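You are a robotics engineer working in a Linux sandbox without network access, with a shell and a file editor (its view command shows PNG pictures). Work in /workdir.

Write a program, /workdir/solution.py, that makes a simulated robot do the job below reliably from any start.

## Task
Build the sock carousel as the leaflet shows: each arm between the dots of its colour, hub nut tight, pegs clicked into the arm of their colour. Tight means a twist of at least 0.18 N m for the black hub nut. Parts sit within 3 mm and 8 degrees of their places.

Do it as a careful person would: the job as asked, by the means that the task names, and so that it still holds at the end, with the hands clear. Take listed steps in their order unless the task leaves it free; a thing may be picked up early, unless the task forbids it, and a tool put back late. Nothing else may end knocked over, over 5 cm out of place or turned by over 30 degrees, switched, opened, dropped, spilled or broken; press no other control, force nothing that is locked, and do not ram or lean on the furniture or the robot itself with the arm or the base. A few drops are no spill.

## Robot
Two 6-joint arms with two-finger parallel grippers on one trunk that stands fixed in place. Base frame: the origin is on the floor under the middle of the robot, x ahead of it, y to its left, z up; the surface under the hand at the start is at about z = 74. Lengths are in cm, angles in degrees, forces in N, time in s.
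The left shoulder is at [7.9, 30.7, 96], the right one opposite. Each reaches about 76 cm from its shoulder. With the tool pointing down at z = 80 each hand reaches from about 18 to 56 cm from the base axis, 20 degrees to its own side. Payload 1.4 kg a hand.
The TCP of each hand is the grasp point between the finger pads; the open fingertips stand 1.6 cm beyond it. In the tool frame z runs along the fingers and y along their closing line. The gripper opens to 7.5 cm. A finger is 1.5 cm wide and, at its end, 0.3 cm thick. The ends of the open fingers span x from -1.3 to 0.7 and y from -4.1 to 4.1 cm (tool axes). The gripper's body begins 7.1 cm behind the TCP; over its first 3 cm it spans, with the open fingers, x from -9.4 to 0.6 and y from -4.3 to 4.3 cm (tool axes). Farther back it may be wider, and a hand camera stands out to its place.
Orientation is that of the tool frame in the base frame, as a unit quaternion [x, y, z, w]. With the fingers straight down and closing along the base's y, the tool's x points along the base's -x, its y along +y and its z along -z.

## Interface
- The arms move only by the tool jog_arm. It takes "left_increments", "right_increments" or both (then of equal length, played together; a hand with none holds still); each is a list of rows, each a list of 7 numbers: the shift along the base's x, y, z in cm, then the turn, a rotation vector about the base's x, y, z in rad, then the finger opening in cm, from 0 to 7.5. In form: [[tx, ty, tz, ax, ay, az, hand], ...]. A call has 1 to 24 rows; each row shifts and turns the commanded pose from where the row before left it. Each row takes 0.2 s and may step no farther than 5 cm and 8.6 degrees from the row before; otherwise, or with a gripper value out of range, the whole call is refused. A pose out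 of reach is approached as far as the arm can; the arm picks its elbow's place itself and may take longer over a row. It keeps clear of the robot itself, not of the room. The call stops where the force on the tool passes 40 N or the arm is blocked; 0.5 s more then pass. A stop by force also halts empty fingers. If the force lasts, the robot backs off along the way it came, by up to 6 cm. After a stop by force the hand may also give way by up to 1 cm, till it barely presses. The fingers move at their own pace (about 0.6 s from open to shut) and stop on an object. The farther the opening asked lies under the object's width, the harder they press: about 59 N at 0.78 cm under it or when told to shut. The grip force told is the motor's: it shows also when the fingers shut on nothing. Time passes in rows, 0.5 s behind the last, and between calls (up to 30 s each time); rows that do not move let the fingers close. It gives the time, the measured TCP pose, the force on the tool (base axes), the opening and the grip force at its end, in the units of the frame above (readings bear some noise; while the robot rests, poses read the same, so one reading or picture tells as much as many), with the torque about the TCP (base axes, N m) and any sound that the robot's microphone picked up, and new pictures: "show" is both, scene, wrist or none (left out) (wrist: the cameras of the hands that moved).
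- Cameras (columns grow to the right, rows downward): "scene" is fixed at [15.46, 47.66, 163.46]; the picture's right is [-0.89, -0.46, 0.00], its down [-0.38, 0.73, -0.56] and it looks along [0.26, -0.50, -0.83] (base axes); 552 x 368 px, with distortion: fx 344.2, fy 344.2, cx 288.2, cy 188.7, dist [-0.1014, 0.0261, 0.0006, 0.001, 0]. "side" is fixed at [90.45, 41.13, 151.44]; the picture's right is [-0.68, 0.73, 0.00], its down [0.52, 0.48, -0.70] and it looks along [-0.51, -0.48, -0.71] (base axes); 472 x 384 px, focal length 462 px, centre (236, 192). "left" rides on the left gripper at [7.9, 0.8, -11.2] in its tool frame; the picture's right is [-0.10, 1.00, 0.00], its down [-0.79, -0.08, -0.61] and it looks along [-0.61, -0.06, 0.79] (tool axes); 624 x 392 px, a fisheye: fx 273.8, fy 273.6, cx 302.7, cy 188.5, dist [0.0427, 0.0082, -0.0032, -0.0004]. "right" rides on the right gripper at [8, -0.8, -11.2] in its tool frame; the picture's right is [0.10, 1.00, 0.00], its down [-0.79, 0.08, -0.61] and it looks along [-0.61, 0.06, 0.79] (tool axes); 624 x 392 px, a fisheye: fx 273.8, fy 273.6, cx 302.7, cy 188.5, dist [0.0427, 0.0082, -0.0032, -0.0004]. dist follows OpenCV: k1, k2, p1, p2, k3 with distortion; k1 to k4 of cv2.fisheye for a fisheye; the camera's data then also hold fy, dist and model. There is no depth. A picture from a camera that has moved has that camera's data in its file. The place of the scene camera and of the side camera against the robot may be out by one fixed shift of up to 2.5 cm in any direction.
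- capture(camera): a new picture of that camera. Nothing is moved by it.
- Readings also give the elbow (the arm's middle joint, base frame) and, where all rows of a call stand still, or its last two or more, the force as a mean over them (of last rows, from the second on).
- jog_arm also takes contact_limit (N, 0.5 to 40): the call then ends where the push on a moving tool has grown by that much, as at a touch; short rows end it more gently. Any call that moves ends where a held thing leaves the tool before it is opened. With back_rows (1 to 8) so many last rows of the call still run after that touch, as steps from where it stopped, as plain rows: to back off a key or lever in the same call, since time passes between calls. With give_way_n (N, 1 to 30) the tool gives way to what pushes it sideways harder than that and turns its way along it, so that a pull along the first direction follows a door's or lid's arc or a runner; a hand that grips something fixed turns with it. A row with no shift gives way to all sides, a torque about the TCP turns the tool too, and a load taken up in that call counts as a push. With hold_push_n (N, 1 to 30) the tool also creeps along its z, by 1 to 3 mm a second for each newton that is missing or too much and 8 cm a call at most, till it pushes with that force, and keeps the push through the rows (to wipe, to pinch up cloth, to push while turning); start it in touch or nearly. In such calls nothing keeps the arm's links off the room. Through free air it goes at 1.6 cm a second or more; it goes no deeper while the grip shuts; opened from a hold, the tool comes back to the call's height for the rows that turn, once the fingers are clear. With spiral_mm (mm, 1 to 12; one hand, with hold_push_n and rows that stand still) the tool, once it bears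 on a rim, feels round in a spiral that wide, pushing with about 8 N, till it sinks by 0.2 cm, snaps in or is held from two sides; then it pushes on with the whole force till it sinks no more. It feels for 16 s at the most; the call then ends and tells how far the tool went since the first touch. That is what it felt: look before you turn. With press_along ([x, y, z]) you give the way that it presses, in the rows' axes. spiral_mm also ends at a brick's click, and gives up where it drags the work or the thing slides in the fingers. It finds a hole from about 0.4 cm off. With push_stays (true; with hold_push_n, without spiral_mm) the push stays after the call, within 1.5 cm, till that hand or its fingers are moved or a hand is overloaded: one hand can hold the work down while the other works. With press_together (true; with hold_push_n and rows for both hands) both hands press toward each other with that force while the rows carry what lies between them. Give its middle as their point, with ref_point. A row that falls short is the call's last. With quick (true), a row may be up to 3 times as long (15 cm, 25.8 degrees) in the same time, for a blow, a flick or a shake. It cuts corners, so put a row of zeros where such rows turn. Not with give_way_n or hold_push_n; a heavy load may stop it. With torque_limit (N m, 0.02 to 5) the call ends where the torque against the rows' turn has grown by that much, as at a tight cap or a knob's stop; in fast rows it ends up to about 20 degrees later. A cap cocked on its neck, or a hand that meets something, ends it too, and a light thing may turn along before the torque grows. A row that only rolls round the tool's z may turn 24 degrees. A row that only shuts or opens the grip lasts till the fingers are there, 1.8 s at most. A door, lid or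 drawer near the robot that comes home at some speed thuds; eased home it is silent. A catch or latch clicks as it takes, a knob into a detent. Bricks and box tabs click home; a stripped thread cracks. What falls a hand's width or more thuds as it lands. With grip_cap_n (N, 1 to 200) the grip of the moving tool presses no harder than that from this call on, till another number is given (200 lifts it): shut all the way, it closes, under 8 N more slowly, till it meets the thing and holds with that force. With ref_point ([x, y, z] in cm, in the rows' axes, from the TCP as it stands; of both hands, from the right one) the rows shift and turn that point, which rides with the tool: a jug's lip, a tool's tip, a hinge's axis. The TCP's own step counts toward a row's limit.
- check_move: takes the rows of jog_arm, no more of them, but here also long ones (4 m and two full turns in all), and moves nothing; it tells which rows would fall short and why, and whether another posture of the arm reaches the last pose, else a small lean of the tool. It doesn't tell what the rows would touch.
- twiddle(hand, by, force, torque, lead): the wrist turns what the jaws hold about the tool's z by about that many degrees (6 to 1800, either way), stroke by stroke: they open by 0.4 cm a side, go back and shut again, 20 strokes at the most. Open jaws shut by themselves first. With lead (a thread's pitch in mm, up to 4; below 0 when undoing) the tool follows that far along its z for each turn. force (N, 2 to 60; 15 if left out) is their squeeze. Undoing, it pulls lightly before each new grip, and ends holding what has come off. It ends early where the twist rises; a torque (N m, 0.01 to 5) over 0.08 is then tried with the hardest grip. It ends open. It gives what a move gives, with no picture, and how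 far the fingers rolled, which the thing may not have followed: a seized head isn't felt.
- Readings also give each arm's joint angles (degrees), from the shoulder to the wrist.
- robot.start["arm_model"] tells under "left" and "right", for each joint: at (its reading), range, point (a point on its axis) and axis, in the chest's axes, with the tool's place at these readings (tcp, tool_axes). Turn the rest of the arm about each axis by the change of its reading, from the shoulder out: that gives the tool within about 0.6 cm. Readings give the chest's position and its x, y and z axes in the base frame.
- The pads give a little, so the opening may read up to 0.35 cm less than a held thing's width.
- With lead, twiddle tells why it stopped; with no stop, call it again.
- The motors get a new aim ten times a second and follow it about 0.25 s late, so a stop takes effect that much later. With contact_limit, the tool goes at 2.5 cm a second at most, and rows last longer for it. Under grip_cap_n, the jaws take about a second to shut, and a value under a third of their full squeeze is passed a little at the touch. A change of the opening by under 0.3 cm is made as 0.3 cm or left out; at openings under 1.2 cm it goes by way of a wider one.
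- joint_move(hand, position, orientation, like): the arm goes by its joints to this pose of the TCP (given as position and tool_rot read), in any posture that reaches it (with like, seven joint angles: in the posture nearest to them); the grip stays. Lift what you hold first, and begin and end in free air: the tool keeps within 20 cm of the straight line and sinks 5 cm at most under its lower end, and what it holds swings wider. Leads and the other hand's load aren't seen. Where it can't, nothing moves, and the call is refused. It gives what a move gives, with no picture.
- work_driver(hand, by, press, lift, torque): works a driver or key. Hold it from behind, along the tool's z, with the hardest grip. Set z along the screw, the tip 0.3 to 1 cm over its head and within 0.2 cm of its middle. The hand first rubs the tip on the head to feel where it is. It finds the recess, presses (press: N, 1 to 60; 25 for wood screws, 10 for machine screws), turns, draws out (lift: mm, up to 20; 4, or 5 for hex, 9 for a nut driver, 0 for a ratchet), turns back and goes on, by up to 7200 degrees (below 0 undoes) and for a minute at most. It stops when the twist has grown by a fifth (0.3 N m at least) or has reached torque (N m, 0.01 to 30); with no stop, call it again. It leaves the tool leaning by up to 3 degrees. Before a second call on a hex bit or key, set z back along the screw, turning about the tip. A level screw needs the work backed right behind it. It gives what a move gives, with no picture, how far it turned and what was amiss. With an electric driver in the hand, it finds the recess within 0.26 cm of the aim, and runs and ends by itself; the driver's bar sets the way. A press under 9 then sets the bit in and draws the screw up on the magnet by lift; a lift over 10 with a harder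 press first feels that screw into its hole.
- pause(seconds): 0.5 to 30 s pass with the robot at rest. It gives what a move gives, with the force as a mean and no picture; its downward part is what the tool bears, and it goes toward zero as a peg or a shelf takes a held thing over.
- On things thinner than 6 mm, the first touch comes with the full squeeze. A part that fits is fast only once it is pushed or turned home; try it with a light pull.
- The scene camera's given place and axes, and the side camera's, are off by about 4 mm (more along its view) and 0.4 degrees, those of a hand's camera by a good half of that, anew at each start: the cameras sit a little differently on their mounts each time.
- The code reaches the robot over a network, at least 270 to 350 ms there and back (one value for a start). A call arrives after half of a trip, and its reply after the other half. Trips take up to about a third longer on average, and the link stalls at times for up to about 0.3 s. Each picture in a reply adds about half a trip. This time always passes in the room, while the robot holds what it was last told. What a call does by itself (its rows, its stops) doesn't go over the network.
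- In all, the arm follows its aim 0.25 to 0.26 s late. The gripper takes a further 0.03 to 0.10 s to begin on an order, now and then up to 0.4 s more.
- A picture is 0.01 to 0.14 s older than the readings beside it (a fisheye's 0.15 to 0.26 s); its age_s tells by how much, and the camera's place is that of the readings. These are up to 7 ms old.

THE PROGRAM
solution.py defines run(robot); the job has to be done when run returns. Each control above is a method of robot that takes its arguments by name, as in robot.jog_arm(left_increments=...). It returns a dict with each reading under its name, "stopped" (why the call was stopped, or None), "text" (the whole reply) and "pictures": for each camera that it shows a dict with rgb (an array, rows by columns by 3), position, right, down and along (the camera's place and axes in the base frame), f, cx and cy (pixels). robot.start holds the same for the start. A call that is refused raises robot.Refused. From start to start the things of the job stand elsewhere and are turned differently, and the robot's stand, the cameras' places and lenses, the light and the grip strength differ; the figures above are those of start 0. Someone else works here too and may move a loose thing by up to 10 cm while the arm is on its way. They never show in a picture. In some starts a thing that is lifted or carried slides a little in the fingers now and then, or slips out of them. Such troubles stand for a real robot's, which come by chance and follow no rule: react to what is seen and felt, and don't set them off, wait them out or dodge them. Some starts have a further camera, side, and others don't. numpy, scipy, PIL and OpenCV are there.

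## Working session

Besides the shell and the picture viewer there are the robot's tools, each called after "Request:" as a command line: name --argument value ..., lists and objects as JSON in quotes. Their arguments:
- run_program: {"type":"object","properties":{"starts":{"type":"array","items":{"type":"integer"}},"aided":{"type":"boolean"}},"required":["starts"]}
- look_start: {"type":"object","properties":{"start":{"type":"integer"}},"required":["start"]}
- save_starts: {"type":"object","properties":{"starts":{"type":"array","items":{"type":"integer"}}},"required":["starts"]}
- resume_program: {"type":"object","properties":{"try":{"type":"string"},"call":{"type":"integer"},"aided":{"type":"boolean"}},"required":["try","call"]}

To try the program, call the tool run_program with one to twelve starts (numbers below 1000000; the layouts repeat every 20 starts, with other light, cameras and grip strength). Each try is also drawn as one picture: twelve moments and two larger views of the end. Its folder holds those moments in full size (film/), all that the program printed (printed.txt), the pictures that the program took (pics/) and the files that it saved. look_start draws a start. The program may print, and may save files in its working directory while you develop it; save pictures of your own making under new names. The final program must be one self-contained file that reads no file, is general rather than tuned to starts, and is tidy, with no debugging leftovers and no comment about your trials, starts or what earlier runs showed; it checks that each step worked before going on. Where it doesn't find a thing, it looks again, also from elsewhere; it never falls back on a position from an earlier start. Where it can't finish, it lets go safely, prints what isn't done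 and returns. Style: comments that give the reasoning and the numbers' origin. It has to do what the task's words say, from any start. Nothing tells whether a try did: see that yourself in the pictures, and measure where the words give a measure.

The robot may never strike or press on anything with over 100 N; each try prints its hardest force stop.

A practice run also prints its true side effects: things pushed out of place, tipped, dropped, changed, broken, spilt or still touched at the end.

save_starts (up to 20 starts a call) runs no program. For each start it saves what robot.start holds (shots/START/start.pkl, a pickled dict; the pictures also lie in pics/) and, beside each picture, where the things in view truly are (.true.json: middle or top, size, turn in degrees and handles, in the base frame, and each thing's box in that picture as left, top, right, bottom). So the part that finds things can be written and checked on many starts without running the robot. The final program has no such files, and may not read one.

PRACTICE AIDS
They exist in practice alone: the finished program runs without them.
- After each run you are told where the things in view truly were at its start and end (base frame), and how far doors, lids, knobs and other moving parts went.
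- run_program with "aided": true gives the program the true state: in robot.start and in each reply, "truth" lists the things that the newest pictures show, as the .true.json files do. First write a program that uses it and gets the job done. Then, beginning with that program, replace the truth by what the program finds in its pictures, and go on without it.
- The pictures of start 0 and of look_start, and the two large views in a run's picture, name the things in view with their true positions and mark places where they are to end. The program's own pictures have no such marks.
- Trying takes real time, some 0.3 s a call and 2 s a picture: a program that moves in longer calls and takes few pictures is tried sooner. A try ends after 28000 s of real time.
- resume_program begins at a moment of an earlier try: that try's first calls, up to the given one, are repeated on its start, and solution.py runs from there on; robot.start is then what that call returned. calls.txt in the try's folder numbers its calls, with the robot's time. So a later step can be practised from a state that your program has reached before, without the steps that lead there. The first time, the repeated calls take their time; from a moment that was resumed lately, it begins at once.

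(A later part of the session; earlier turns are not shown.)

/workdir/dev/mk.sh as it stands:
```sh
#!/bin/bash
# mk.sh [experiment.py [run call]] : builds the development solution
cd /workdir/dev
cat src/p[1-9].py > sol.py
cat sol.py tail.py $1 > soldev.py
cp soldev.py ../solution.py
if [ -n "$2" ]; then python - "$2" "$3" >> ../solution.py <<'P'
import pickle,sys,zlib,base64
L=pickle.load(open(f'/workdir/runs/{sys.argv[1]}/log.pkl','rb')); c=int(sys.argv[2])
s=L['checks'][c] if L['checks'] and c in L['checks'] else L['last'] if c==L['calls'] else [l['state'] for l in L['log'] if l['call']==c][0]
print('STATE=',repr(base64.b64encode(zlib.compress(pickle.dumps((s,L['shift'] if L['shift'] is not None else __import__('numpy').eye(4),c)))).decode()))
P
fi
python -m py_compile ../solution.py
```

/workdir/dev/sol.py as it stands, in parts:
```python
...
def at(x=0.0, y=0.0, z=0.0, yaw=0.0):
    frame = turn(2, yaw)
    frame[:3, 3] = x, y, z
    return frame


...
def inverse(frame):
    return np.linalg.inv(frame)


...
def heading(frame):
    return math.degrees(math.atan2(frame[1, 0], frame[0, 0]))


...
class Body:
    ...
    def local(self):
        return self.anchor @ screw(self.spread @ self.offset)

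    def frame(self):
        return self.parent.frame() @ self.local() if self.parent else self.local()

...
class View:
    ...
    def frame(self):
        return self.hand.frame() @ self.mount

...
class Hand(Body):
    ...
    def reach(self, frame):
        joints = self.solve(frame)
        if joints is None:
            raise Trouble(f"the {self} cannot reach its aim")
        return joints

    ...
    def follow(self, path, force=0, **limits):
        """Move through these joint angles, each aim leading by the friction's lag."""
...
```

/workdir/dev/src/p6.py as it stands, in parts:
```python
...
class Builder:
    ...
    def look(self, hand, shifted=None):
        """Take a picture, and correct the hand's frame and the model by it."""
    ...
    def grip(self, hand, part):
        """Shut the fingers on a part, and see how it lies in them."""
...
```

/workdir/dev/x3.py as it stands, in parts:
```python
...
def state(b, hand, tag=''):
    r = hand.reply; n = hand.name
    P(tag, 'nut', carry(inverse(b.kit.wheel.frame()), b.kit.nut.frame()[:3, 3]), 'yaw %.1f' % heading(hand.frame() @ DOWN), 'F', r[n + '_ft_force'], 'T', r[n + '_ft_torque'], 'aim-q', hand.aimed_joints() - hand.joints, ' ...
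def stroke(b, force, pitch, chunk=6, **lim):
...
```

```bash
cd /workdir/dev; grep -v "route\|TEXT.*mean\|stroke \[" ../runs/020_start5/log.txt | sed 's/corr \[[^]]*\]//' | cut -c1-200
```

```text
[ 157    0.0] ==== STEP nut
[ 157    0.0]   pick right nut lean 25 [ -3.29  22.92 130.12  -0.87   1.77   3.15]
[ 160  316.1]   look1 r sup 0.78  wheel [48.83  5.23] -0.1 48/56 nut 12/56 off [0. 0. 0. 0. 0. 0.] 
[ 160  316.1] the nut is not where it was True
[ 160  316.1] ==== STEP nut
[ 160  316.1]   pick right nut lean 25 [ -2.9   23.91 129.16  -0.94   0.99   2.84]
[ 162  318.9]   look2 r sup 0.88  wheel [48.84  5.24] 0.0 48/56 nut 52/56 off [0. 0. 0. 0. 0. 0.] 
[ 164  323.0]   look3 r sup 0.85  wheel [48.84  5.24] 0.0 38/51 nut 53/56 off [0. 0. 0. 0. 0. 0.] 
[ 166  327.0]   look4 r sup 0.87  wheel [48.87  5.32] 0.0 40/51 nut 55/56 off [0. 0. 0. 0. 0. 0.] 
[ 166  327.0]   settled [-0.09  0.   -0.11  0.17  0.13 -0.24] q [ -2.52  20.57 128.31   3.6    1.27   2.68] lag [ 0.34  1.23  0.83 -1.67  0.96  0.69]
[ 168  331.8]   width 3.27
[ 169  331.8]   look5 r sup 0.82  wheel [48.87  5.32] 0.0 32/46 nut 45/46 off [0. 0. 0. 0. 0. 0.] 
[ 172  339.0]   look6 r sup 0.92  wheel [48.81  5.33] -0.1 117/119 nut 36/45 off [0.27 0.01 0.07 0.   0.   0.  ] 
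[ 174  343.1]   look7 r sup 0.92  wheel [48.79  5.35] -0.2 113/120 nut 42/46 off [ 0.08 -0.01 -0.01  0.    0.    0.  ] 
[ 176  347.2]   look8 r sup 0.90  wheel [48.79  5.34] -0.2 104/116 nut 40/46 off [ 0.08 -0.02 -0.01  0.    0.    0.  ] 
[ 176  347.2]   settled [-0.    0.02  0.04 -0.17  0.01  0.2 ] q [39.76 53.28 63.53 35.32 -3.28 -8.47] lag [ 0.36  1.74  0.67 -1.56  0.91  1.01]
[ 178  350.1]   look9 r sup 0.91  wheel [48.77  5.32] -0.2 105/114 nut 36/46 off [ 0.02 -0.02 -0.01  0.    0.    0.  ] 
[ 178  350.1] placed nut [ 0.02 -0.    3.2 ] yaw 30.0 F [1.7, -0.1, 5.0] T [-0.11, 0.24, -0.09] aim-q [ 0.25  1.84  1.26 -2.24  0.99  0.78] w 3.27
[ 180  353.2]   width 5.4
[ 182  354.4]   look10 r sup 0.92  wheel [48.76  5.33] -0.2 133/141 nut 41/56 off [-0.01 -0.    0.01  0.    0.    0.  ] 
[ 182  354.4] after nut [-0.01 -0.    3.21] yaw 30.0 F [0.8, -0.1, -2.3] T [0.07, -0.1, 0.02] aim-q [ 0.07 -2.61 -0.6   1.89 -0.   -0.02] w 5.4
[ 182  354.4] ==== STEP nut
[ 182  354.4] left 15 45 -105
[ 187  370.8]   look11 l sup 0.92  wheel [48.77  5.35] -0.1 135/139 nut 37/59 off [-0. -0. -0.  0.  0.  0.] 
[ 189  374.9]   look12 l sup 0.90  wheel [48.78  5.34] -0.1 133/140 nut 40/56 off [-0.01 -0.01  0.    0.    0.    0.  ] 
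[ 191  378.9]   look13 l sup 0.91  wheel [48.77  5.36] -0.2 133/137 nut 39/56 off [-0.   -0.01  0.    0.    0.    0.  ] 
[ 191  378.9]   settled [-0.    0.12 -0.06 -0.28  0.02 -0.14] q [-30.57  60.42  47.91  69.09  12.32  75.11] lag [ 0.43  1.65  1.43 -1.81  1.13  0.59]
[ 193  383.4]   width 3.19
[ 194  383.4]   look14 l sup 0.92  wheel [48.81  5.35] -0.2 119/123 nut 30/43 off [0. 0. 0. 0. 0. 0.] 
[ 194  383.4] gripped nut [-0.  -0.   3.2] yaw 44.7 F [-1.9, -0.3, 3.2] T [0.01, 0.11, -0.04] aim-q [ 0.23  1.84  0.37 -0.82  1.34  0.93] w 3.19
[ 195  386.3]   45 nut [-0.14  0.12  3.27] yaw 1.8 F [7.0, -4.4, 3.8] T [-0.28, -0.16, 0.09] aim-q [ 0.36  0.04  1.55 -1.15 -1.2  -2.66] w 3.19
[ 196  388.3]   90 nut [-0.18  0.3   3.13] yaw -43.2 F [-6.8, 2.9, 3.9] T [-0.07, -0.04, 0.12] aim-q [ 0.33  3.11 -1.    2.29 -1.56 -2.57] w 3.19
[ 197  390.3]   135 nut [0.01 0.45 3.09] yaw -88.4 F [-9.0, 4.6, 2.8] T [0.01, -0.11, 0.06] aim-q [ 0.28  2.95 -0.73  2.21 -1.84 -2.29] w 3.19
[ 198  391.6]   150 nut [-0.12  0.18  3.12] yaw -103.7 F [-8.7, 6.0, 3.4] T [-0.04, -0.1, 0.13] aim-q [-0.26  3.37 -1.48  2.75 -1.76 -2.46] w 3.19
[ 199  391.6]   look15 l sup 0.94  wheel [48.78  5.15] -0.6 122/126 nut 34/44 off [ 0.   -0.03 -0.02  0.    0.    0.  ] 
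[ 199  391.6] end nut [0.01 0.04 3.13] yaw -102.7 F [-8.7, 6.0, 3.4] T [-0.04, -0.1, 0.13] aim-q [-0.26  3.37 -1.48  2.75 -1.76 -2.46] w 3.19
[ 201  394.8]   width 5.4
[ 203  396.1]   look16 l sup 0.90  wheel [48.79  5.13] -0.6 123/126 nut 45/58 off [-0.    0.01 -0.09  0.    0.    0.  ] 
[ 203  396.1] after nut [0.   0.   3.14] yaw -104.0 F [-0.3, -0.2, -2.3] T [-0.07, -0.09, -0.03] aim-q [ 0.03 -1.67 -2.03  2.19 -0.15  0.14] w 5.4
[ 203  396.1] ==== STEP nut
[ 203  396.1] left 15 45 -105
[ 206  406.0]   look17 l sup 0.90  wheel [48.77  5.28] -0.6 132/137 nut 37/60 off [-0.   -0.   -0.01  0.    0.    0.  ] 
[ 208  410.0]   look18 l sup 0.90  wheel [48.77  5.28] -0.6 133/139 nut 40/56 off [-0.01 -0.01 -0.01  0.    0.    0.  ] 
[ 208  410.0]   settled [-0.2  -0.03  0.03 -0.07  0.25 -0.17] q [-30.92  60.33  47.99  69.38  12.37  74.98] lag [ 0.45  1.35  1.   -1.05  0.85  0.65]
[ 210  414.8]   width 3.15
[ 211  414.8]   look19 l sup 0.90  wheel [48.82  5.27] -0.7 121/126 nut 28/44 off [0. 0. 0. 0. 0. 0.] 
[ 211  414.8] gripped nut [-0.   -0.02  3.13] yaw 44.3 F [-1.2, -0.6, 1.9] T [0.06, 0.1, -0.12] aim-q [ 0.29  1.85  0.47 -0.85  1.07  0.56] w 3.15
[ 212  417.8]   45 nut [-0.14  0.14  3.15] yaw 1.1 F [4.6, -2.5, 1.7] T [-0.05, -0.04, 0.1] aim-q [ 0.42 -0.28  2.07 -1.58 -1.32 -2.48] w 3.15
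[ 213  419.9]   90 nut [-0.13  0.35  3.04] yaw -43.8 F [-6.5, 3.3, 4.9] T [0.04, 0.02, 0.09] aim-q [ 0.33  2.97 -0.78  2.14 -1.64 -2.38] w 3.15
[ 214  421.9]   135 nut [0.06 0.48 2.99] yaw -88.8 F [-9.2, 4.7, 3.9] T [-0.02, -0.11, 0.06] aim-q [ 0.26  2.96 -0.83  2.32 -1.89 -2.28] w 3.15
[ 215  423.2]   150 nut [0.05 0.18 3.02] yaw -104.9 F [-6.3, 3.4, 3.0] T [0.05, -0.18, 0.08] aim-q [-0.28  2.49  0.17  1.59 -1.89 -1.52] w 3.15
[ 216  423.2]   look20 l sup 0.94  wheel [48.9   5.07] -0.5 127/128 nut 33/43 off [ 0.    0.05 -0.02  0.    0.    0.  ] 
[ 216  423.2] end nut [0.02 0.03 3.02] yaw -104.1 F [-6.3, 3.4, 3.0] T [0.05, -0.18, 0.08] aim-q [-0.28  2.49  0.17  1.59 -1.89 -1.52] w 3.15
[ 218  426.3]   width 5.43
[ 220  427.5]   look21 l sup 0.90  wheel [48.92  5.01] -0.4 120/124 nut 49/58 off [-0.01  0.   -0.05  0.    0.    0.  ] 
[ 220  427.5] after nut [0.   0.   3.04] yaw -104.8 F [-0.7, 0.5, -2.8] T [-0.04, -0.08, 0.0] aim-q [-0.07 -2.32 -0.79  1.66 -0.    0.16] w 5.43
[ 220  427.5] ==== STEP nut
[ 220  427.5] left 15 40 -100
[ 223  436.9]   look22 l sup 0.90  wheel [48.89  5.16] -0.5 142/147 nut 34/60 off [-0.01 -0.   -0.    0.    0.    0.  ] 
[ 225  441.0]   look23 l sup 0.92  wheel [48.9   5.19] -0.5 135/141 nut 43/58 off [-0.   -0.01 -0.    0.    0.    0.  ] 
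[ 227  445.1]   look24 l sup 0.92  wheel [48.9   5.19] -0.5 130/139 nut 45/58 off [-0.01  0.   -0.    0.    0.    0.  ] 
[ 227  445.1]   settled [-0.02  0.21 -0.14 -0.13  0.33  0.06] q [-30.53  60.33  48.64  67.53  11.9   69.81] lag [ 0.56  1.61  1.09 -1.56  1.    0.64]
[ 229  449.4]   width 3.15
[ 230  449.4]   look25 l sup 0.91  wheel [48.98  5.09] -0.5 121/125 nut 31/45 off [0. 0. 0. 0. 0. 0.] 
[ 230  449.4] gripped nut [-0.02  0.    3.04] yaw 39.5 F [1.1, -2.9, 3.2] T [-0.01, 0.09, -0.06] aim-q [ 0.35  1.74  0.83 -1.14  1.11  0.83] w 3.15
[ 231  452.5]   45 nut [-0.03  0.17  3.07] yaw -4.5 F [2.7, -2.9, 2.1] T [-0.06, -0.08, 0.08] aim-q [ 0.36 -0.6   2.71 -1.74 -0.93 -1.48] w 3.15
[ 232  454.8]   90 nut [-0.18  0.04  2.96] yaw -49.1 F [-7.8, 5.6, 3.0] T [-0.22, 0.02, 0.11] aim-q [-0.17  2.65 -0.13  1.89 -1.8  -2.27] w 3.15
[ 233  456.8]   135 nut [0.15 0.35 2.92] yaw -93.5 F [-10.0, 4.8, 3.3] T [-0.07, -0.39, 0.08] aim-q [ 0.27  2.77 -0.43  2.37 -1.67 -2.46] w 3.15
[ 234  456.8]   look26 l sup 0.90  wheel [48.97  4.88] -0.7 114/122 nut 33/44 off [ 0.02 -0.03  0.04  0.    0.    0.  ] 
[ 234  456.8] end nut [0.02 0.03 2.99] yaw -92.9 F [-10.0, 4.8, 3.3] T [-0.07, -0.39, 0.08] aim-q [ 0.27  2.77 -0.43  2.37 -1.67 -2.46] w 3.15
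[ 236  460.0]   width 5.36
[ 238  461.2]   look27 l sup 0.93  wheel [48.97  4.9 ] -0.6 128/132 nut 49/58 off [-0.   -0.01 -0.04  0.    0.    0.  ] 
[ 238  461.2] after nut [ 0.   -0.    2.95] yaw -93.9 F [0.0, 0.6, -3.2] T [-0.06, -0.07, -0.01] aim-q [-0.   -2.17 -1.24  1.83  0.15  0.19] w 5.36
[ 238  461.2] ==== STEP nut
[ 238  461.2] cpu 6.461591406 pics 27
```

```bash
cd /workdir/dev; ls ../runs | tail -3; cat x2.py > x3.py; cat >> x3.py <<'E'
def EXPERIMENT(b):
    for _ in range(14):
        stroke(b, 4, 0.25, chunk=24 if b.kit.nut.local()[2, 3] > 2.25 else 3)
        if abs(heading(b.kit.wheel.frame())) > 8: break
E
./mk.sh x3.py 020_start5 238; tail -1 ../runs/020_start5/calls.txt
```

```text
018_start5
019_start5
020_start5
238 461.5 s capture
```

Request:
resume_program --try "020_start5" --call 238

```text
start 5: the program ran to its end; ended at 734 s after 136 calls; force stops 0; side effects: none; picture: runs/021_start5/film.png
truly, at the start (base frame, cm): red carousel arm middle [37.5, -21.0, 75.6], turned -90.0 degrees; orange carousel arm middle [37.5, 29.0, 75.6], turned -90.0 degrees; yellow carousel arm middle [42.5, -21.0, 75.6], turned -90.0 degrees; green carousel arm middle [47.5, 29.0, 75.6], turned -90.0 degrees; blue carousel arm middle [47.5, -21.0, 75.6], turned -90.0 degrees; purple carousel arm middle [42.5, 29.0, 75.6], turned -90.0 degrees; red swivel peg middle [60.0, 24.5, 78.7], turned 0.0 degrees; red swivel peg middle [54.0, -26.9, 78.7], turned 0.0 degrees; orange swivel peg middle [54.0, 29.7, 78.7], turned 0.0 degrees; orange swivel peg middle [54.0, -16.5, 78.7], turned 0.0 degrees; yellow swivel peg middle [60.0, -26.9, 78.7], turned 0.0 degrees; yellow swivel peg middle [60.0, 29.7, 78.7], turned 0.0 degrees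; green swivel peg middle [60.0, -16.5, 78.7], turned 0.0 degrees; green swivel peg middle [54.0, 34.9, 78.7], turned 0.0 degrees; blue swivel peg middle [54.0, -21.7, 78.7], turned 0.0 degrees; blue swivel peg middle [54.0, 24.5, 78.7], turned 0.0 degrees
truly, at the end (base frame, cm): red carousel arm middle [47.5, -4.3, 76.4], turned -100.0 degrees; orange carousel arm middle [54.9, -1.6, 76.4], turned -40.0 degrees; yellow carousel arm middle [56.3, 6.2, 76.4], turned -160.0 degrees; green carousel arm middle [50.2, 11.2, 76.4], turned -100.0 degrees; blue carousel arm middle [42.7, 8.5, 76.4], turned -40.0 degrees; purple carousel arm middle [41.4, 0.7, 76.4], turned 20.0 degrees; red swivel peg middle [60.0, 24.5, 78.7], turned 0.0 degrees; red swivel peg middle [54.0, -26.9, 78.7], turned 0.0 degrees; orange swivel peg middle [54.0, 29.7, 78.7], turned 0.0 degrees; orange swivel peg middle [54.0, -16.5, 78.7], turned 0.0 degrees; yellow swivel peg middle [60.0, -26.9, 78.7], turned 0.0 degrees; yellow swivel peg middle [60.0, 29.7, 78.7], turned 0.0 degrees; green swivel peg middle [60.0, -16.5, 78.7], turned 0.0 degrees; green swivel peg middle [54.0, 34.9, 78.7], turned 0.0 degrees; blue swivel peg middle [54.0, -21.7, 78.7], turned 0.0 degrees; blue swivel peg middle [54.0, 24.5, 78.7], turned 0.0 degrees
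```

```bash
cd /workdir/dev; grep "after nut\|STEP\|PRINT\|heard\|Trouble" ../runs/021_start5/log.txt | cut -c1-60 | tr '\n' ' ' | sed 's/==== STEP nut/\n/g'; grep -v "route\|TEXT.*mean\|stroke \[\|settled" ../runs/021_start5/log.txt | sed 's/corr \[[^]]*\]//' | cut -c1-170 | tail -42
```

```text
[ 252  489.1] after nut [0.  0.  2.9] yaw -95.0 F [0.6, 0.1, [ 252  489.1] 
 [ 266  517.0] after nut [0.   0.   2.79] yaw -94.5 F [0.2, 0 [ 266  517.0] 
 [ 282  548.0] after nut [-0.    0.    2.73] yaw -94.0 F [0.0 [ 282  548.0] 
 [ 298  579.9] after nut [0.   0.   2.67] yaw -104.2 F [-1.1, [ 298  579.9] 
 [ 314  613.0] after nut [0.   0.   2.58] yaw -105.2 F [-1.1, [ 314  613.0] 
 [ 330  644.8] after nut [0.   0.   2.51] yaw -94.4 F [-0.2,  [ 330  644.8] 
 [ 344  673.0] after nut [0.   0.   2.43] yaw -94.0 F [-1.3,  [ 344  673.0] 
 [ 360  704.7] after nut [0.   0.   2.36] yaw -93.8 F [-0.7,  [ 360  704.7] 
 [ 374  733.5] after nut [-0.   0.   2.3] yaw -105.4 F [0.2,  [ 374  733.5] 
 [ 330  644.8] ==== STEP nut
[ 330  644.8] left 15 45 -95
[ 333  653.8]   look35 l sup 0.91  wheel [48.84  4.76] -5.2 140/144 nut 34/61 off [-0.01 -0.01  0.01  0.    0.    0.  ] 
[ 335  658.0]   look36 l sup 0.89  wheel [48.84  4.78] -5.2 134/139 nut 38/56 off [-0.02 -0.01 -0.    0.    0.    0.  ] 
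[ 337  663.4]   width 3.19
[ 338  663.4]   look37 l sup 0.90  wheel [48.84  4.8 ] -5.2 117/120 nut 23/41 off [0. 0. 0. 0. 0. 0.] 
[ 338  663.4] gripped nut [-0.04 -0.01  2.5 ] yaw 39.6 F [3.9, -2.9, 5.4] T [0.01, 0.12, -0.03] aim-q [ 0.32  1.36  1.3  -1.72  1.15  0.64] w 3.19
[ 339  668.7]   135 nut [0.1  0.46 2.36] yaw -93.6 F [-8.7, 4.3, 3.1] T [-0.03, -0.14, 0.09] aim-q [ 0.31  2.54 -0.09  2.01 -2.1  -2.25] w 3.19
[ 340  668.7]   look38 l sup 0.92  wheel [48.75  4.65] -5.4 123/130 nut 31/42 off [0.07 0.03 0.02 0.   0.   0.  ] 
[ 340  668.7] end nut [0.   0.02 2.4 ] yaw -93.0 F [-8.7, 4.3, 3.1] T [-0.03, -0.14, 0.09] aim-q [ 0.31  2.54 -0.09  2.01 -2.1  -2.25] w 3.19
[ 342  671.8]   width 5.4
[ 344  673.0]   look39 l sup 0.91  wheel [48.76  4.66] -5.3 130/138 nut 36/53 off [-0.01  0.01 -0.08  0.    0.    0.  ] 
[ 344  673.0] after nut [0.   0.   2.43] yaw -94.0 F [-1.3, 0.8, -3.1] T [-0.06, -0.09, -0.01] aim-q [ 0.05 -2.41 -1.16  1.79  0.08  0.07] w 5.4
[ 344  673.0] ==== STEP nut
[ 344  673.0] left 15 45 -95
[ 347  682.0]   look40 l sup 0.91  wheel [48.76  4.78] -5.3 137/141 nut 38/61 off [-0.01 -0.01  0.01  0.    0.    0.  ] 
[ 349  686.1]   look41 l sup 0.90  wheel [48.76  4.79] -5.4 133/139 nut 37/56 off [-0.01 -0.01  0.02  0.    0.    0.  ] 
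[ 351  690.2]   look42 l sup 0.90  wheel [48.74  4.8 ] -5.4 130/137 nut 39/56 off [-0.03 -0.02  0.01  0.    0.    0.  ] 
[ 353  695.1]   width 3.27
[ 354  695.1]   look43 l sup 0.89  wheel [48.74  4.8 ] -5.4 116/121 nut 30/44 off [0. 0. 0. 0. 0. 0.] 
[ 354  695.1] gripped nut [-0.03 -0.01  2.44] yaw 39.8 F [2.2, -2.2, 4.4] T [-0.03, 0.08, 0.0] aim-q [ 0.24  1.53  1.24 -1.47  1.24  1.01] w 3.27
[ 355  700.4]   135 nut [0.1  0.41 2.34] yaw -93.4 F [-7.8, 5.0, 2.4] T [-0.01, -0.18, 0.09] aim-q [ 0.22  2.75 -0.43  2.33 -1.95 -2.35] w 3.27
[ 356  700.4]   look44 l sup 0.93  wheel [48.68  4.63] -5.7 124/130 nut 36/44 off [ 0.01 -0.01  0.01  0.    0.    0.  ] 
[ 356  700.4] end nut [0.01 0.05 2.36] yaw -92.5 F [-7.8, 5.0, 2.4] T [-0.01, -0.18, 0.09] aim-q [ 0.22  2.75 -0.43  2.33 -1.95 -2.35] w 3.27
[ 358  703.5]   width 5.36
[ 360  704.7]   look45 l sup 0.90  wheel [48.71  4.65] -5.6 131/136 nut 35/56 off [-0.    0.01 -0.12  0.    0.    0.  ] 
[ 360  704.7] after nut [0.   0.   2.36] yaw -93.8 F [-0.7, 1.2, -1.6] T [-0.05, -0.09, -0.05] aim-q [ 0.04 -2.52 -0.49  1.36  0.    0.07] w 5.36
[ 360  704.7] ==== STEP nut
[ 360  704.7] left 15 50 -100
[ 363  714.0]   look46 l sup 0.90  wheel [48.7   4.83] -5.6 129/135 nut 36/62 off [-0.01 -0.01  0.03  0.    0.    0.  ] 
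[ 365  718.3]   look47 l sup 0.89  wheel [48.71  4.86] -5.6 133/138 nut 36/56 off [-0.02 -0.    0.02  0.    0.    0.  ] 
[ 367  723.0]   width 3.31
[ 368  723.0]   look48 l sup 0.92  wheel [48.68  4.89] -5.7 124/129 nut 30/43 off [0. 0. 0. 0. 0. 0.] 
[ 368  723.0] gripped nut [-0.06 -0.01  2.37] yaw 44.1 F [0.4, -0.9, 3.2] T [-0.05, 0.11, -0.04] aim-q [ 0.2   1.78  0.69 -1.16  1.33  0.97] w 3.31
[ 369  729.0]   150 nut [0.12 0.39 2.26] yaw -105.3 F [-8.6, 4.4, 2.7] T [0.07, -0.11, 0.11] aim-q [ 0.32  2.84 -0.61  2.24 -1.87 -1.14] w 3.31
[ 370  729.0]   look49 l sup 0.91  wheel [48.55  4.7 ] -9.8 110/117 nut 33/43 off [0.05 0.03 0.03 0.   0.   0.  ] 
[ 370  729.0] end nut [0.02 0.06 2.3 ] yaw -104.8 F [-8.6, 4.4, 2.7] T [0.07, -0.11, 0.11] aim-q [ 0.32  2.84 -0.61  2.24 -1.87 -1.14] w 3.31
[ 372  732.2]   width 5.4
[ 374  733.5]   look50 l sup 0.92  wheel [48.58  4.65] -9.9 125/132 nut 41/58 off [-0.    0.02 -0.12  0.    0.    0.  ] 
[ 374  733.5] after nut [-0.   0.   2.3] yaw -105.4 F [0.2, 0.1, -2.7] T [-0.04, -0.05, -0.01] aim-q [ 0.03 -1.91 -1.54  2.03 -0.    0.05] w 5.4
[ 374  733.5] ==== STEP nut
[ 374  733.5] cpu 11.862430317 pics 50
```

```bash
cd /workdir/dev; cat x2.py > x3.py; cat >> x3.py <<'E'
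def EXPERIMENT(b):
    for _ in range(6):
        h = heading(b.kit.wheel.frame())
        stroke(b, 9, 0.2, chunk=24 if b.kit.nut.local()[2, 3] > 2.2 else 2)
        if abs(heading(b.kit.wheel.frame()) - h) > 8: break
E
./mk.sh x3.py 021_start5 374
```

```text
(no output)
```

Request:
resume_program --try "021_start5" --call 374

```text
start 5: the program ran to its end; ended at 879 s after 85 calls; force stops 0; side effects: sock nut is still touched; picture: runs/022_start5/film.png
truly, at the start (base frame, cm): red carousel arm middle [37.5, -21.0, 75.6], turned -90.0 degrees; orange carousel arm middle [37.5, 29.0, 75.6], turned -90.0 degrees; yellow carousel arm middle [42.5, -21.0, 75.6], turned -90.0 degrees; green carousel arm middle [47.5, 29.0, 75.6], turned -90.0 degrees; blue carousel arm middle [47.5, -21.0, 75.6], turned -90.0 degrees; purple carousel arm middle [42.5, 29.0, 75.6], turned -90.0 degrees; red swivel peg middle [60.0, 24.5, 78.7], turned 0.0 degrees; red swivel peg middle [54.0, -26.9, 78.7], turned 0.0 degrees; orange swivel peg middle [54.0, 29.7, 78.7], turned 0.0 degrees; orange swivel peg middle [54.0, -16.5, 78.7], turned 0.0 degrees; yellow swivel peg middle [60.0, -26.9, 78.7], turned 0.0 degrees; yellow swivel peg middle [60.0, 29.7, 78.7], turned 0.0 degrees; green swivel peg middle [60.0, -16.5, 78.7], turned 0.0 degrees; green swivel peg middle [54.0, 34.9, 78.7], turned 0.0 degrees; blue swivel peg middle [54.0, -21.7, 78.7], turned 0.0 degrees; blue swivel peg middle [54.0, 24.5, 78.7], turned 0.0 degrees
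truly, at the end (base frame, cm): red carousel arm middle [41.2, 6.2, 76.4], turned 160.0 degrees; orange carousel arm middle [42.5, -1.5, 76.4], turned -140.0 degrees; yellow carousel arm middle [50.0, -4.3, 76.4], turned 100.0 degrees; green carousel arm middle [56.0, 0.8, 76.4], turned 160.0 degrees; blue carousel arm middle [54.7, 8.6, 76.4], turned -140.0 degrees; purple carousel arm middle [47.3, 11.3, 76.4], turned -80.0 degrees; red swivel peg middle [60.0, 24.5, 78.7], turned 0.0 degrees; red swivel peg middle [54.0, -26.9, 78.7], turned 0.0 degrees; orange swivel peg middle [54.0, 29.7, 78.7], turned 0.0 degrees; orange swivel peg middle [54.0, -16.5, 78.7], turned 0.0 degrees; yellow swivel peg middle [60.0, -26.9, 78.7], turned 0.0 degrees; yellow swivel peg middle [60.0, 29.7, 78.7], turned 0.0 degrees; green swivel peg middle [60.0, -16.5, 78.7], turned 0.0 degrees; green swivel peg middle [54.0, 34.9, 78.7], turned 0.0 degrees; blue swivel peg middle [54.0, -21.7, 78.7], turned 0.0 degrees; blue swivel peg middle [54.0, 24.5, 78.7], turned 0.0 degrees
```

```bash
cd /workdir/dev; grep "after nut\|end nut\|PRINT\|heard\|Trouble" ../runs/022_start5/log.txt | cut -c1-100; grep -v "route\|TEXT.*mean\|stroke \[\|settled" ../runs/022_start5/log.txt | sed 's/corr \[[^]]*\]//' | cut -c1-170 | tail -42
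```

```text
[ 386  761.2] end nut [0.02 0.05 2.23] yaw -102.3 F [-8.0, 4.4, 7.2] T [-0.19, -0.37, 0.08] aim-q [ 
[ 390  765.6] after nut [ 0.   -0.    2.19] yaw -103.9 F [0.0, -0.3, -1.5] T [-0.02, -0.03, -0.05] a
[ 411  801.4] end nut [0.01 0.06 2.16] yaw -102.0 F [-6.9, 3.5, 8.8] T [0.17, 0.11, 0.05] aim-q [ 0.
[ 415  805.8] after nut [0.   0.   2.11] yaw -103.1 F [-0.7, 1.5, -2.4] T [-0.06, -0.05, 0.02] aim-q
[ 436  842.1] end nut [0.02 0.1  2.1 ] yaw -104.1 F [-3.5, 2.9, 9.8] T [0.19, 0.33, 0.09] aim-q [-0.
[ 440  846.4] after nut [0.   0.   2.05] yaw -104.6 F [-0.2, 0.1, -1.9] T [-0.08, -0.09, -0.01] aim-
[ 459  878.0] PRINT Traceback (most recent call last):
    raise Trouble(f"the {hand}'s picture does not fit the model")
<run_path>.Trouble: the left hand's picture does not fit the model
[ 433  839.3]   120 nut [-0.01  0.43  1.95] yaw -73.7 F [-9.3, 4.8, 7.4] T [-0.2, -0.57, 0.13] aim-q [ 0.36  4.08  1.11  2.11 -2.07 -2.07] w 3.15
[ 434  840.8]   135 nut [0.07 0.49 1.96] yaw -89.7 F [-6.6, 4.2, 9.9] T [0.08, -0.09, 0.09] aim-q [ 0.29  4.27  0.73  2.21 -1.9  -1.06] w 3.15
[ 435  842.1]   150 nut [0.01 0.19 1.95] yaw -104.9 F [-3.5, 2.9, 9.8] T [0.19, 0.33, 0.09] aim-q [-0.17  4.21  0.86  1.99 -2.12 -1.3 ] w 3.15
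[ 436  842.1]   look17 l sup 0.90  wheel [48.55  4.76] -9.9 109/112 nut 27/37 off [-0.03  0.01  0.04  0.    0.    0.  ] 
[ 436  842.1] end nut [0.02 0.1  2.1 ] yaw -104.1 F [-3.5, 2.9, 9.8] T [0.19, 0.33, 0.09] aim-q [-0.17  4.21  0.86  1.99 -2.12 -1.3 ] w 3.15
[ 438  845.2]   width 5.36
[ 440  846.4]   look18 l sup 0.92  wheel [48.57  4.76] -9.9 127/135 nut 41/52 off [ 0.    0.02 -0.25  0.    0.    0.  ] 
[ 440  846.4] after nut [0.   0.   2.05] yaw -104.6 F [-0.2, 0.1, -1.9] T [-0.08, -0.09, -0.01] aim-q [-0.1  -2.14 -0.94  1.73  0.05  0.17] w 5.36
[ 440  846.4] ==== STEP nut
[ 440  846.4] left 15 55 -95
[ 443  856.2]   look19 l sup 0.89  wheel [48.57  4.86] -9.9 135/139 nut 35/62 off [-0.01 -0.01 -0.01  0.    0.    0.  ] 
[ 445  860.3]   look20 l sup 0.90  wheel [48.57  4.86] -10.0 130/134 nut 31/51 off [-0.01 -0.02 -0.01  0.    0.    0.  ] 
[ 447  864.8]   width 3.19
[ 448  864.8]   look21 l sup 0.95  wheel [48.55  4.93] -10.0 128/130 nut 31/36 off [0. 0. 0. 0. 0. 0.] 
[ 448  864.8] gripped nut [-0.02 -0.01  2.04] yaw 44.3 F [2.1, -0.5, 4.1] T [0.03, 0.1, -0.06] aim-q [ 0.36  2.01  0.22 -0.8   1.1   1.2 ] w 3.19
[ 449  866.9]   15 nut [-0.16  0.01  2.01] yaw 30.7 F [6.3, -5.2, 8.8] T [0.05, -0.18, 0.09] aim-q [ 0.51  1.56  2.52 -0.92 -1.09 -2.15] w 3.19
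[ 450  868.1]   30 nut [-0.23  0.09  2.  ] yaw 16.4 F [5.1, -4.5, 8.8] T [0.06, -0.25, 0.29] aim-q [ 0.55  1.51  2.66 -1.08 -1.53 -2.9 ] w 3.19
[ 451  869.3]   45 nut [-0.25  0.16  1.99] yaw 2.0 F [6.6, -5.1, 9.1] T [0.09, 0.09, 0.31] aim-q [ 0.46  1.74  2.19 -0.58 -1.63 -3.29] w 3.19
[ 452  870.5]   60 nut [-0.13  0.2   1.98] yaw -12.2 F [5.7, -5.1, 8.2] T [0.1, -0.01, 0.31] aim-q [ 0.42  1.52  2.64 -0.58 -1.99 -4.05] w 3.15
[ 453  871.7]   75 nut [0.05 0.28 1.97] yaw -27.3 F [6.4, -3.6, 7.5] T [0.16, 0.01, 0.4] aim-q [ 0.28  1.29  3.03 -0.47 -2.01 -3.74] w 3.15
[ 454  873.0]   90 nut [0.   0.28 1.9 ] yaw -42.4 F [-7.7, 3.6, 9.7] T [-0.06, -0.27, 0.45] aim-q [ 0.32  4.27  0.72  2.74 -2.04 -3.71] w 3.15
[ 455  874.2]   105 nut [-0.02  0.36  1.9 ] yaw -57.5 F [-7.9, 2.8, 9.6] T [0.05, -0.33, 0.38] aim-q [ 0.32  4.52  0.23  3.06 -2.12 -3.57] w 3.15
[ 456  875.4]   120 nut [0.05 0.39 1.89] yaw -72.7 F [-8.5, 3.6, 8.9] T [-0.12, -0.41, 0.43] aim-q [ 0.28  4.44  0.39  2.93 -2.02 -3.41] w 3.15
[ 457  876.8]   135 nut [-0.13  0.13  1.9 ] yaw -88.7 F [-8.0, 4.7, 7.6] T [-0.08, -0.38, 0.49] aim-q [-0.27  4.71 -0.1   2.93 -1.84 -2.81] w 3.15
[ 458  878.0]   150 nut [0.03 0.4  1.91] yaw -102.6 F [-8.7, 2.8, 8.4] T [-0.05, -0.17, 0.35] aim-q [ 0.34  4.99 -0.59  3.33 -1.92 -3.68] w 3.15
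[ 459  878.0] PRINT Traceback (most recent call last):
  File "solution.py", line 1456, in run
    EXPERIMENT(b)
    ~~~~~~~~~~^^^
  File "solution.py", line 1510, in EXPERIMENT
    stroke(b, 9, 0.2, chunk=24 if b.kit.nut.local()[2, 3] > 2.2 else 2)
    ~~~~~~^^^^^^^^^^^^^^^^^^^^^^^^^^^^^^^^^^^^^^^^^^^^^^^^^^^^^^^^^^^^^
  File "solution.py", line 1485, in stroke
    b.look(hand); state(b, hand, 'end')
    ~~~~~~^^^^^^
  File "solution.py", line 1411, in w
    r = f(s, *a, **k)
  File "solution.py", line 1067, in look
    raise Trouble(f"the {hand}'s picture does not fit the model")
<run_path>.Trouble: the left hand's picture does not fit the model

[ 459  878.0] cpu 5.423140778 pics 22
```

```bash
cd /workdir/dev; cat x2.py > x3.py; cat >> x3.py <<'E'
def EXPERIMENT(b):
    kit = b.kit; nut = kit.nut; hand = b.hands[1]
    b.grip(hand, nut)
    start = hand.frame(); axis = at(*nut.frame()[:3, 3])
    hand.follow([hand.reach(axis @ at(yaw=-2) @ inverse(axis) @ start)], 12)
    for a in range(4, 100, 4):
        hand.follow([hand.reach(axis @ at(yaw=-a - d) @ inverse(axis) @ start) for d in (0, 2)], 28)
        if a % 8 == 0: b.look(hand)
        state(b, hand, '%d wheel %.1f' % (a + 2, heading(kit.wheel.frame())))
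        if heading(kit.wheel.frame()) < -30: break
E
./mk.sh x3.py 022_start5 448
```

```text
(no output)
```

Request:
resume_program --try "022_start5" --call 448

```text
start 5: the program ran to its end; ended at 903 s after 36 calls; force stops 0; side effects: sock nut is still touched; picture: runs/023_start5/film.png
truly, at the start (base frame, cm): red carousel arm middle [37.5, -21.0, 75.6], turned -90.0 degrees; orange carousel arm middle [37.5, 29.0, 75.6], turned -90.0 degrees; yellow carousel arm middle [42.5, -21.0, 75.6], turned -90.0 degrees; green carousel arm middle [47.5, 29.0, 75.6], turned -90.0 degrees; blue carousel arm middle [47.5, -21.0, 75.6], turned -90.0 degrees; purple carousel arm middle [42.5, 29.0, 75.6], turned -90.0 degrees; red swivel peg middle [60.0, 24.5, 78.7], turned 0.0 degrees; red swivel peg middle [54.0, -26.9, 78.7], turned 0.0 degrees; orange swivel peg middle [54.0, 29.7, 78.7], turned 0.0 degrees; orange swivel peg middle [54.0, -16.5, 78.7], turned 0.0 degrees; yellow swivel peg middle [60.0, -26.9, 78.7], turned 0.0 degrees; yellow swivel peg middle [60.0, 29.7, 78.7], turned 0.0 degrees; green swivel peg middle [60.0, -16.5, 78.7], turned 0.0 degrees; green swivel peg middle [54.0, 34.9, 78.7], turned 0.0 degrees; blue swivel peg middle [54.0, -21.7, 78.7], turned 0.0 degrees; blue swivel peg middle [54.0, 24.5, 78.7], turned 0.0 degrees
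truly, at the end (base frame, cm): red carousel arm middle [44.6, -3.1, 76.4], turned -120.0 degrees; orange carousel arm middle [52.4, -3.1, 76.4], turned -60.0 degrees; yellow carousel arm middle [56.4, 3.7, 76.4], turned -180.0 degrees; green carousel arm middle [52.5, 10.6, 76.4], turned -120.0 degrees; blue carousel arm middle [44.5, 10.5, 76.4], turned -60.0 degrees; purple carousel arm middle [40.6, 3.8, 76.4], turned 0.0 degrees; red swivel peg middle [60.0, 24.5, 78.7], turned 0.0 degrees; red swivel peg middle [54.0, -26.9, 78.7], turned 0.0 degrees; orange swivel peg middle [54.0, 29.7, 78.7], turned 0.0 degrees; orange swivel peg middle [54.0, -16.5, 78.7], turned 0.0 degrees; yellow swivel peg middle [60.0, -26.9, 78.7], turned 0.0 degrees; yellow swivel peg middle [60.0, 29.7, 78.7], turned 0.0 degrees; green swivel peg middle [60.0, -16.5, 78.7], turned 0.0 degrees; green swivel peg middle [54.0, 34.9, 78.7], turned 0.0 degrees; blue swivel peg middle [54.0, -21.7, 78.7], turned 0.0 degrees; blue swivel peg middle [54.0, 24.5, 78.7], turned 0.0 degrees
```

```bash
cd /workdir/dev; grep -v "route\|TEXT.*mean\|stroke \[\|settled\|look" ../runs/023_start5/log.txt | cut -c15-190 | tail -42
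```

```text
  width 3.19
6 wheel -10.0 nut [-0.49  0.11  1.57] yaw 38.6 F [2.2, -3.1, 24.2] T [0.27, -0.21, 0.09] aim-q [ 0.55  7.88  5.41 -0.06 -0.98 -1.31] w 3.15
10 wheel -10.0 nut [-0.03 -0.01  2.04] yaw 35.1 F [3.9, -3.5, 24.1] T [0.12, -0.28, 0.14] aim-q [ 0.56  7.64  5.85 -0.23 -0.98 -1.21] w 3.19
14 wheel -10.0 nut [-0.1   0.01  2.03] yaw 31.1 F [2.6, -2.9, 26.7] T [-0.08, -0.44, 0.12] aim-q [ 0.58  8.04  6.21  0.04 -1.24 -1.65] w 3.19
18 wheel -10.0 nut [-0.03 -0.01  2.02] yaw 27.0 F [3.1, -3.5, 24.9] T [-0.05, -0.5, 0.09] aim-q [ 0.58  8.04  6.18  0.26 -1.28 -1.48] w 3.19
22 wheel -10.0 nut [-0.05  0.01  2.01] yaw 23.1 F [1.8, -2.6, 25.7] T [0.28, -0.13, 0.17] aim-q [ 0.58  8.34  5.57  1.03 -1.29 -1.57] w 3.19
26 wheel -10.0 nut [-0.02 -0.01  2.01] yaw 19.8 F [1.2, -1.8, 24.9] T [-0.19, -0.68, 0.28] aim-q [ 0.57  8.01  6.21  0.52 -1.42 -2.28] w 3.19
30 wheel -10.0 nut [-0.02  0.01  2.  ] yaw 16.0 F [4.6, -4.5, 25.7] T [0.36, -0.05, 0.29] aim-q [ 0.57  8.11  5.96  1.08 -1.5  -2.43] w 3.15
34 wheel -9.9 nut [-0.02 -0.    2.01] yaw 12.2 F [3.0, -3.0, 25.4] T [0.06, -0.53, 0.4] aim-q [ 0.6   7.98  6.22  0.97 -1.64 -2.61] w 3.15
38 wheel -9.9 nut [-0.05  0.03  2.  ] yaw 8.6 F [3.1, -4.7, 26.0] T [0.47, -0.03, 0.44] aim-q [ 0.59  8.28  5.64  1.58 -1.62 -2.97] w 3.15
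42 wheel -9.9 nut [-0.03 -0.    2.01] yaw 3.7 F [4.4, -3.8, 25.5] T [0.13, -0.03, 0.22] aim-q [ 0.59  8.3   5.63  1.79 -1.5  -2.11] w 3.15
46 wheel -9.9 nut [0.02 0.   2.03] yaw 0.5 F [3.1, -2.7, 25.7] T [0.11, -0.2, 0.43] aim-q [ 0.61  8.14  5.95  1.76 -1.59 -2.88] w 3.15
50 wheel -9.8 nut [-0.02 -0.    2.02] yaw -2.2 F [-0.4, -2.7, 24.3] T [0.26, -0.26, 0.62] aim-q [ 0.59  8.2   5.81  1.84 -1.86 -4.06] w 3.15
54 wheel -9.8 nut [-0.23  0.09  1.43] yaw -5.6 F [-1.6, -0.8, 28.8] T [0.09, -0.32, 0.78] aim-q [ 0.44 10.32  6.08  1.65 -1.71 -4.67] w 3.15
58 wheel -9.8 nut [ 0.04 -0.    1.97] yaw -8.1 F [4.4, -5.9, 25.9] T [0.34, -0.05, 0.88] aim-q [ 0.37  8.35  5.36  2.42 -1.87 -5.87] w 3.15
62 wheel -9.8 nut [-0.14  0.01  1.46] yaw -11.0 F [-5.3, 1.3, 28.4] T [-0.03, -0.46, 1.13] aim-q [ 0.34  9.94  4.67  1.3  -1.91 -7.09] w 3.15
66 wheel -12.9 nut [0.01 0.   1.99] yaw -15.9 F [3.8, -4.5, 25.7] T [0.06, -0.13, 0.92] aim-q [ 0.14  8.19  5.6   2.37 -1.41 -5.9 ] w 3.19
70 wheel -12.9 nut [-0.42 -0.14  1.45] yaw -17.7 F [-0.3, -0.7, 27.6] T [-0.02, -0.15, 1.4] aim-q [-0.37 10.07  4.36  4.25 -2.17 -8.49] w 3.19
74 wheel -19.2 nut [-0.   -0.01  1.98] yaw -23.7 F [3.8, -1.7, 24.7] T [0.11, -0.06, 0.98] aim-q [-0.32  8.48  5.13  2.43 -1.67 -6.2 ] w 3.19
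78 wheel -19.2 nut [-0.37  0.07  1.32] yaw -27.9 F [-2.4, 1.4, 27.2] T [0.07, -0.44, 0.89] aim-q [-0.46  9.78  4.75  3.59 -1.97 -6.26] w 3.23
82 wheel -20.7 nut [ 0.06 -0.03  1.87] yaw -31.8 F [4.7, -4.6, 25.4] T [0.31, -0.15, 1.02] aim-q [-0.42  8.03  5.72  1.87 -2.29 -6.41] w 3.27
86 wheel -20.7 nut [0.18 0.29 1.96] yaw -35.5 F [-2.1, -1.1, 21.6] T [0.16, -0.48, 1.01] aim-q [ 0.15  7.78  4.2   4.5  -2.35 -6.34] w 3.27
PRINT Traceback (most recent call last):
on.py", line 1456, in run
(b)
^^^
on.py", line 1514, in EXPERIMENT
     ~~~~~~^^^^^^
on.py", line 1411, in w
a, **k)
ble(f"the {hand}'s picture does not fit the model")
uble: the left hand's picture does not fit the model

cpu 3.201167277 pics 12
```

```bash
cd /workdir/dev; grep -c heard ../runs/02[0-3]_start5/log.txt; grep "TEXT" ../runs/023_start5/log.txt | cut -c1-200 | head; ls ../runs/023_start5 ../runs/023_start5/film; cat ../runs/023_start5/printed.txt | tail -5
```

```text
../runs/020_start5/log.txt:0
../runs/021_start5/log.txt:0
../runs/022_start5/log.txt:0
../runs/023_start5/log.txt:0
[ 449  866.5]   TEXT ['left_mean force: [2.19, -1.3, 4.19]', 'right_mean force: [3.72, -1.94, 0.82]']
../runs/023_start5:
calls.txt
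film
film.png
log.pkl
log.txt
pics
printed.txt
solution.py

../runs/023_start5/film:
00_733s.png
01_733s.png
02_775s.png
03_775s.png
04_775s.png
05_820s.png
06_820s.png
07_863s.png
08_863s.png
09_863s.png
10_903s.png
11_903s.png
```

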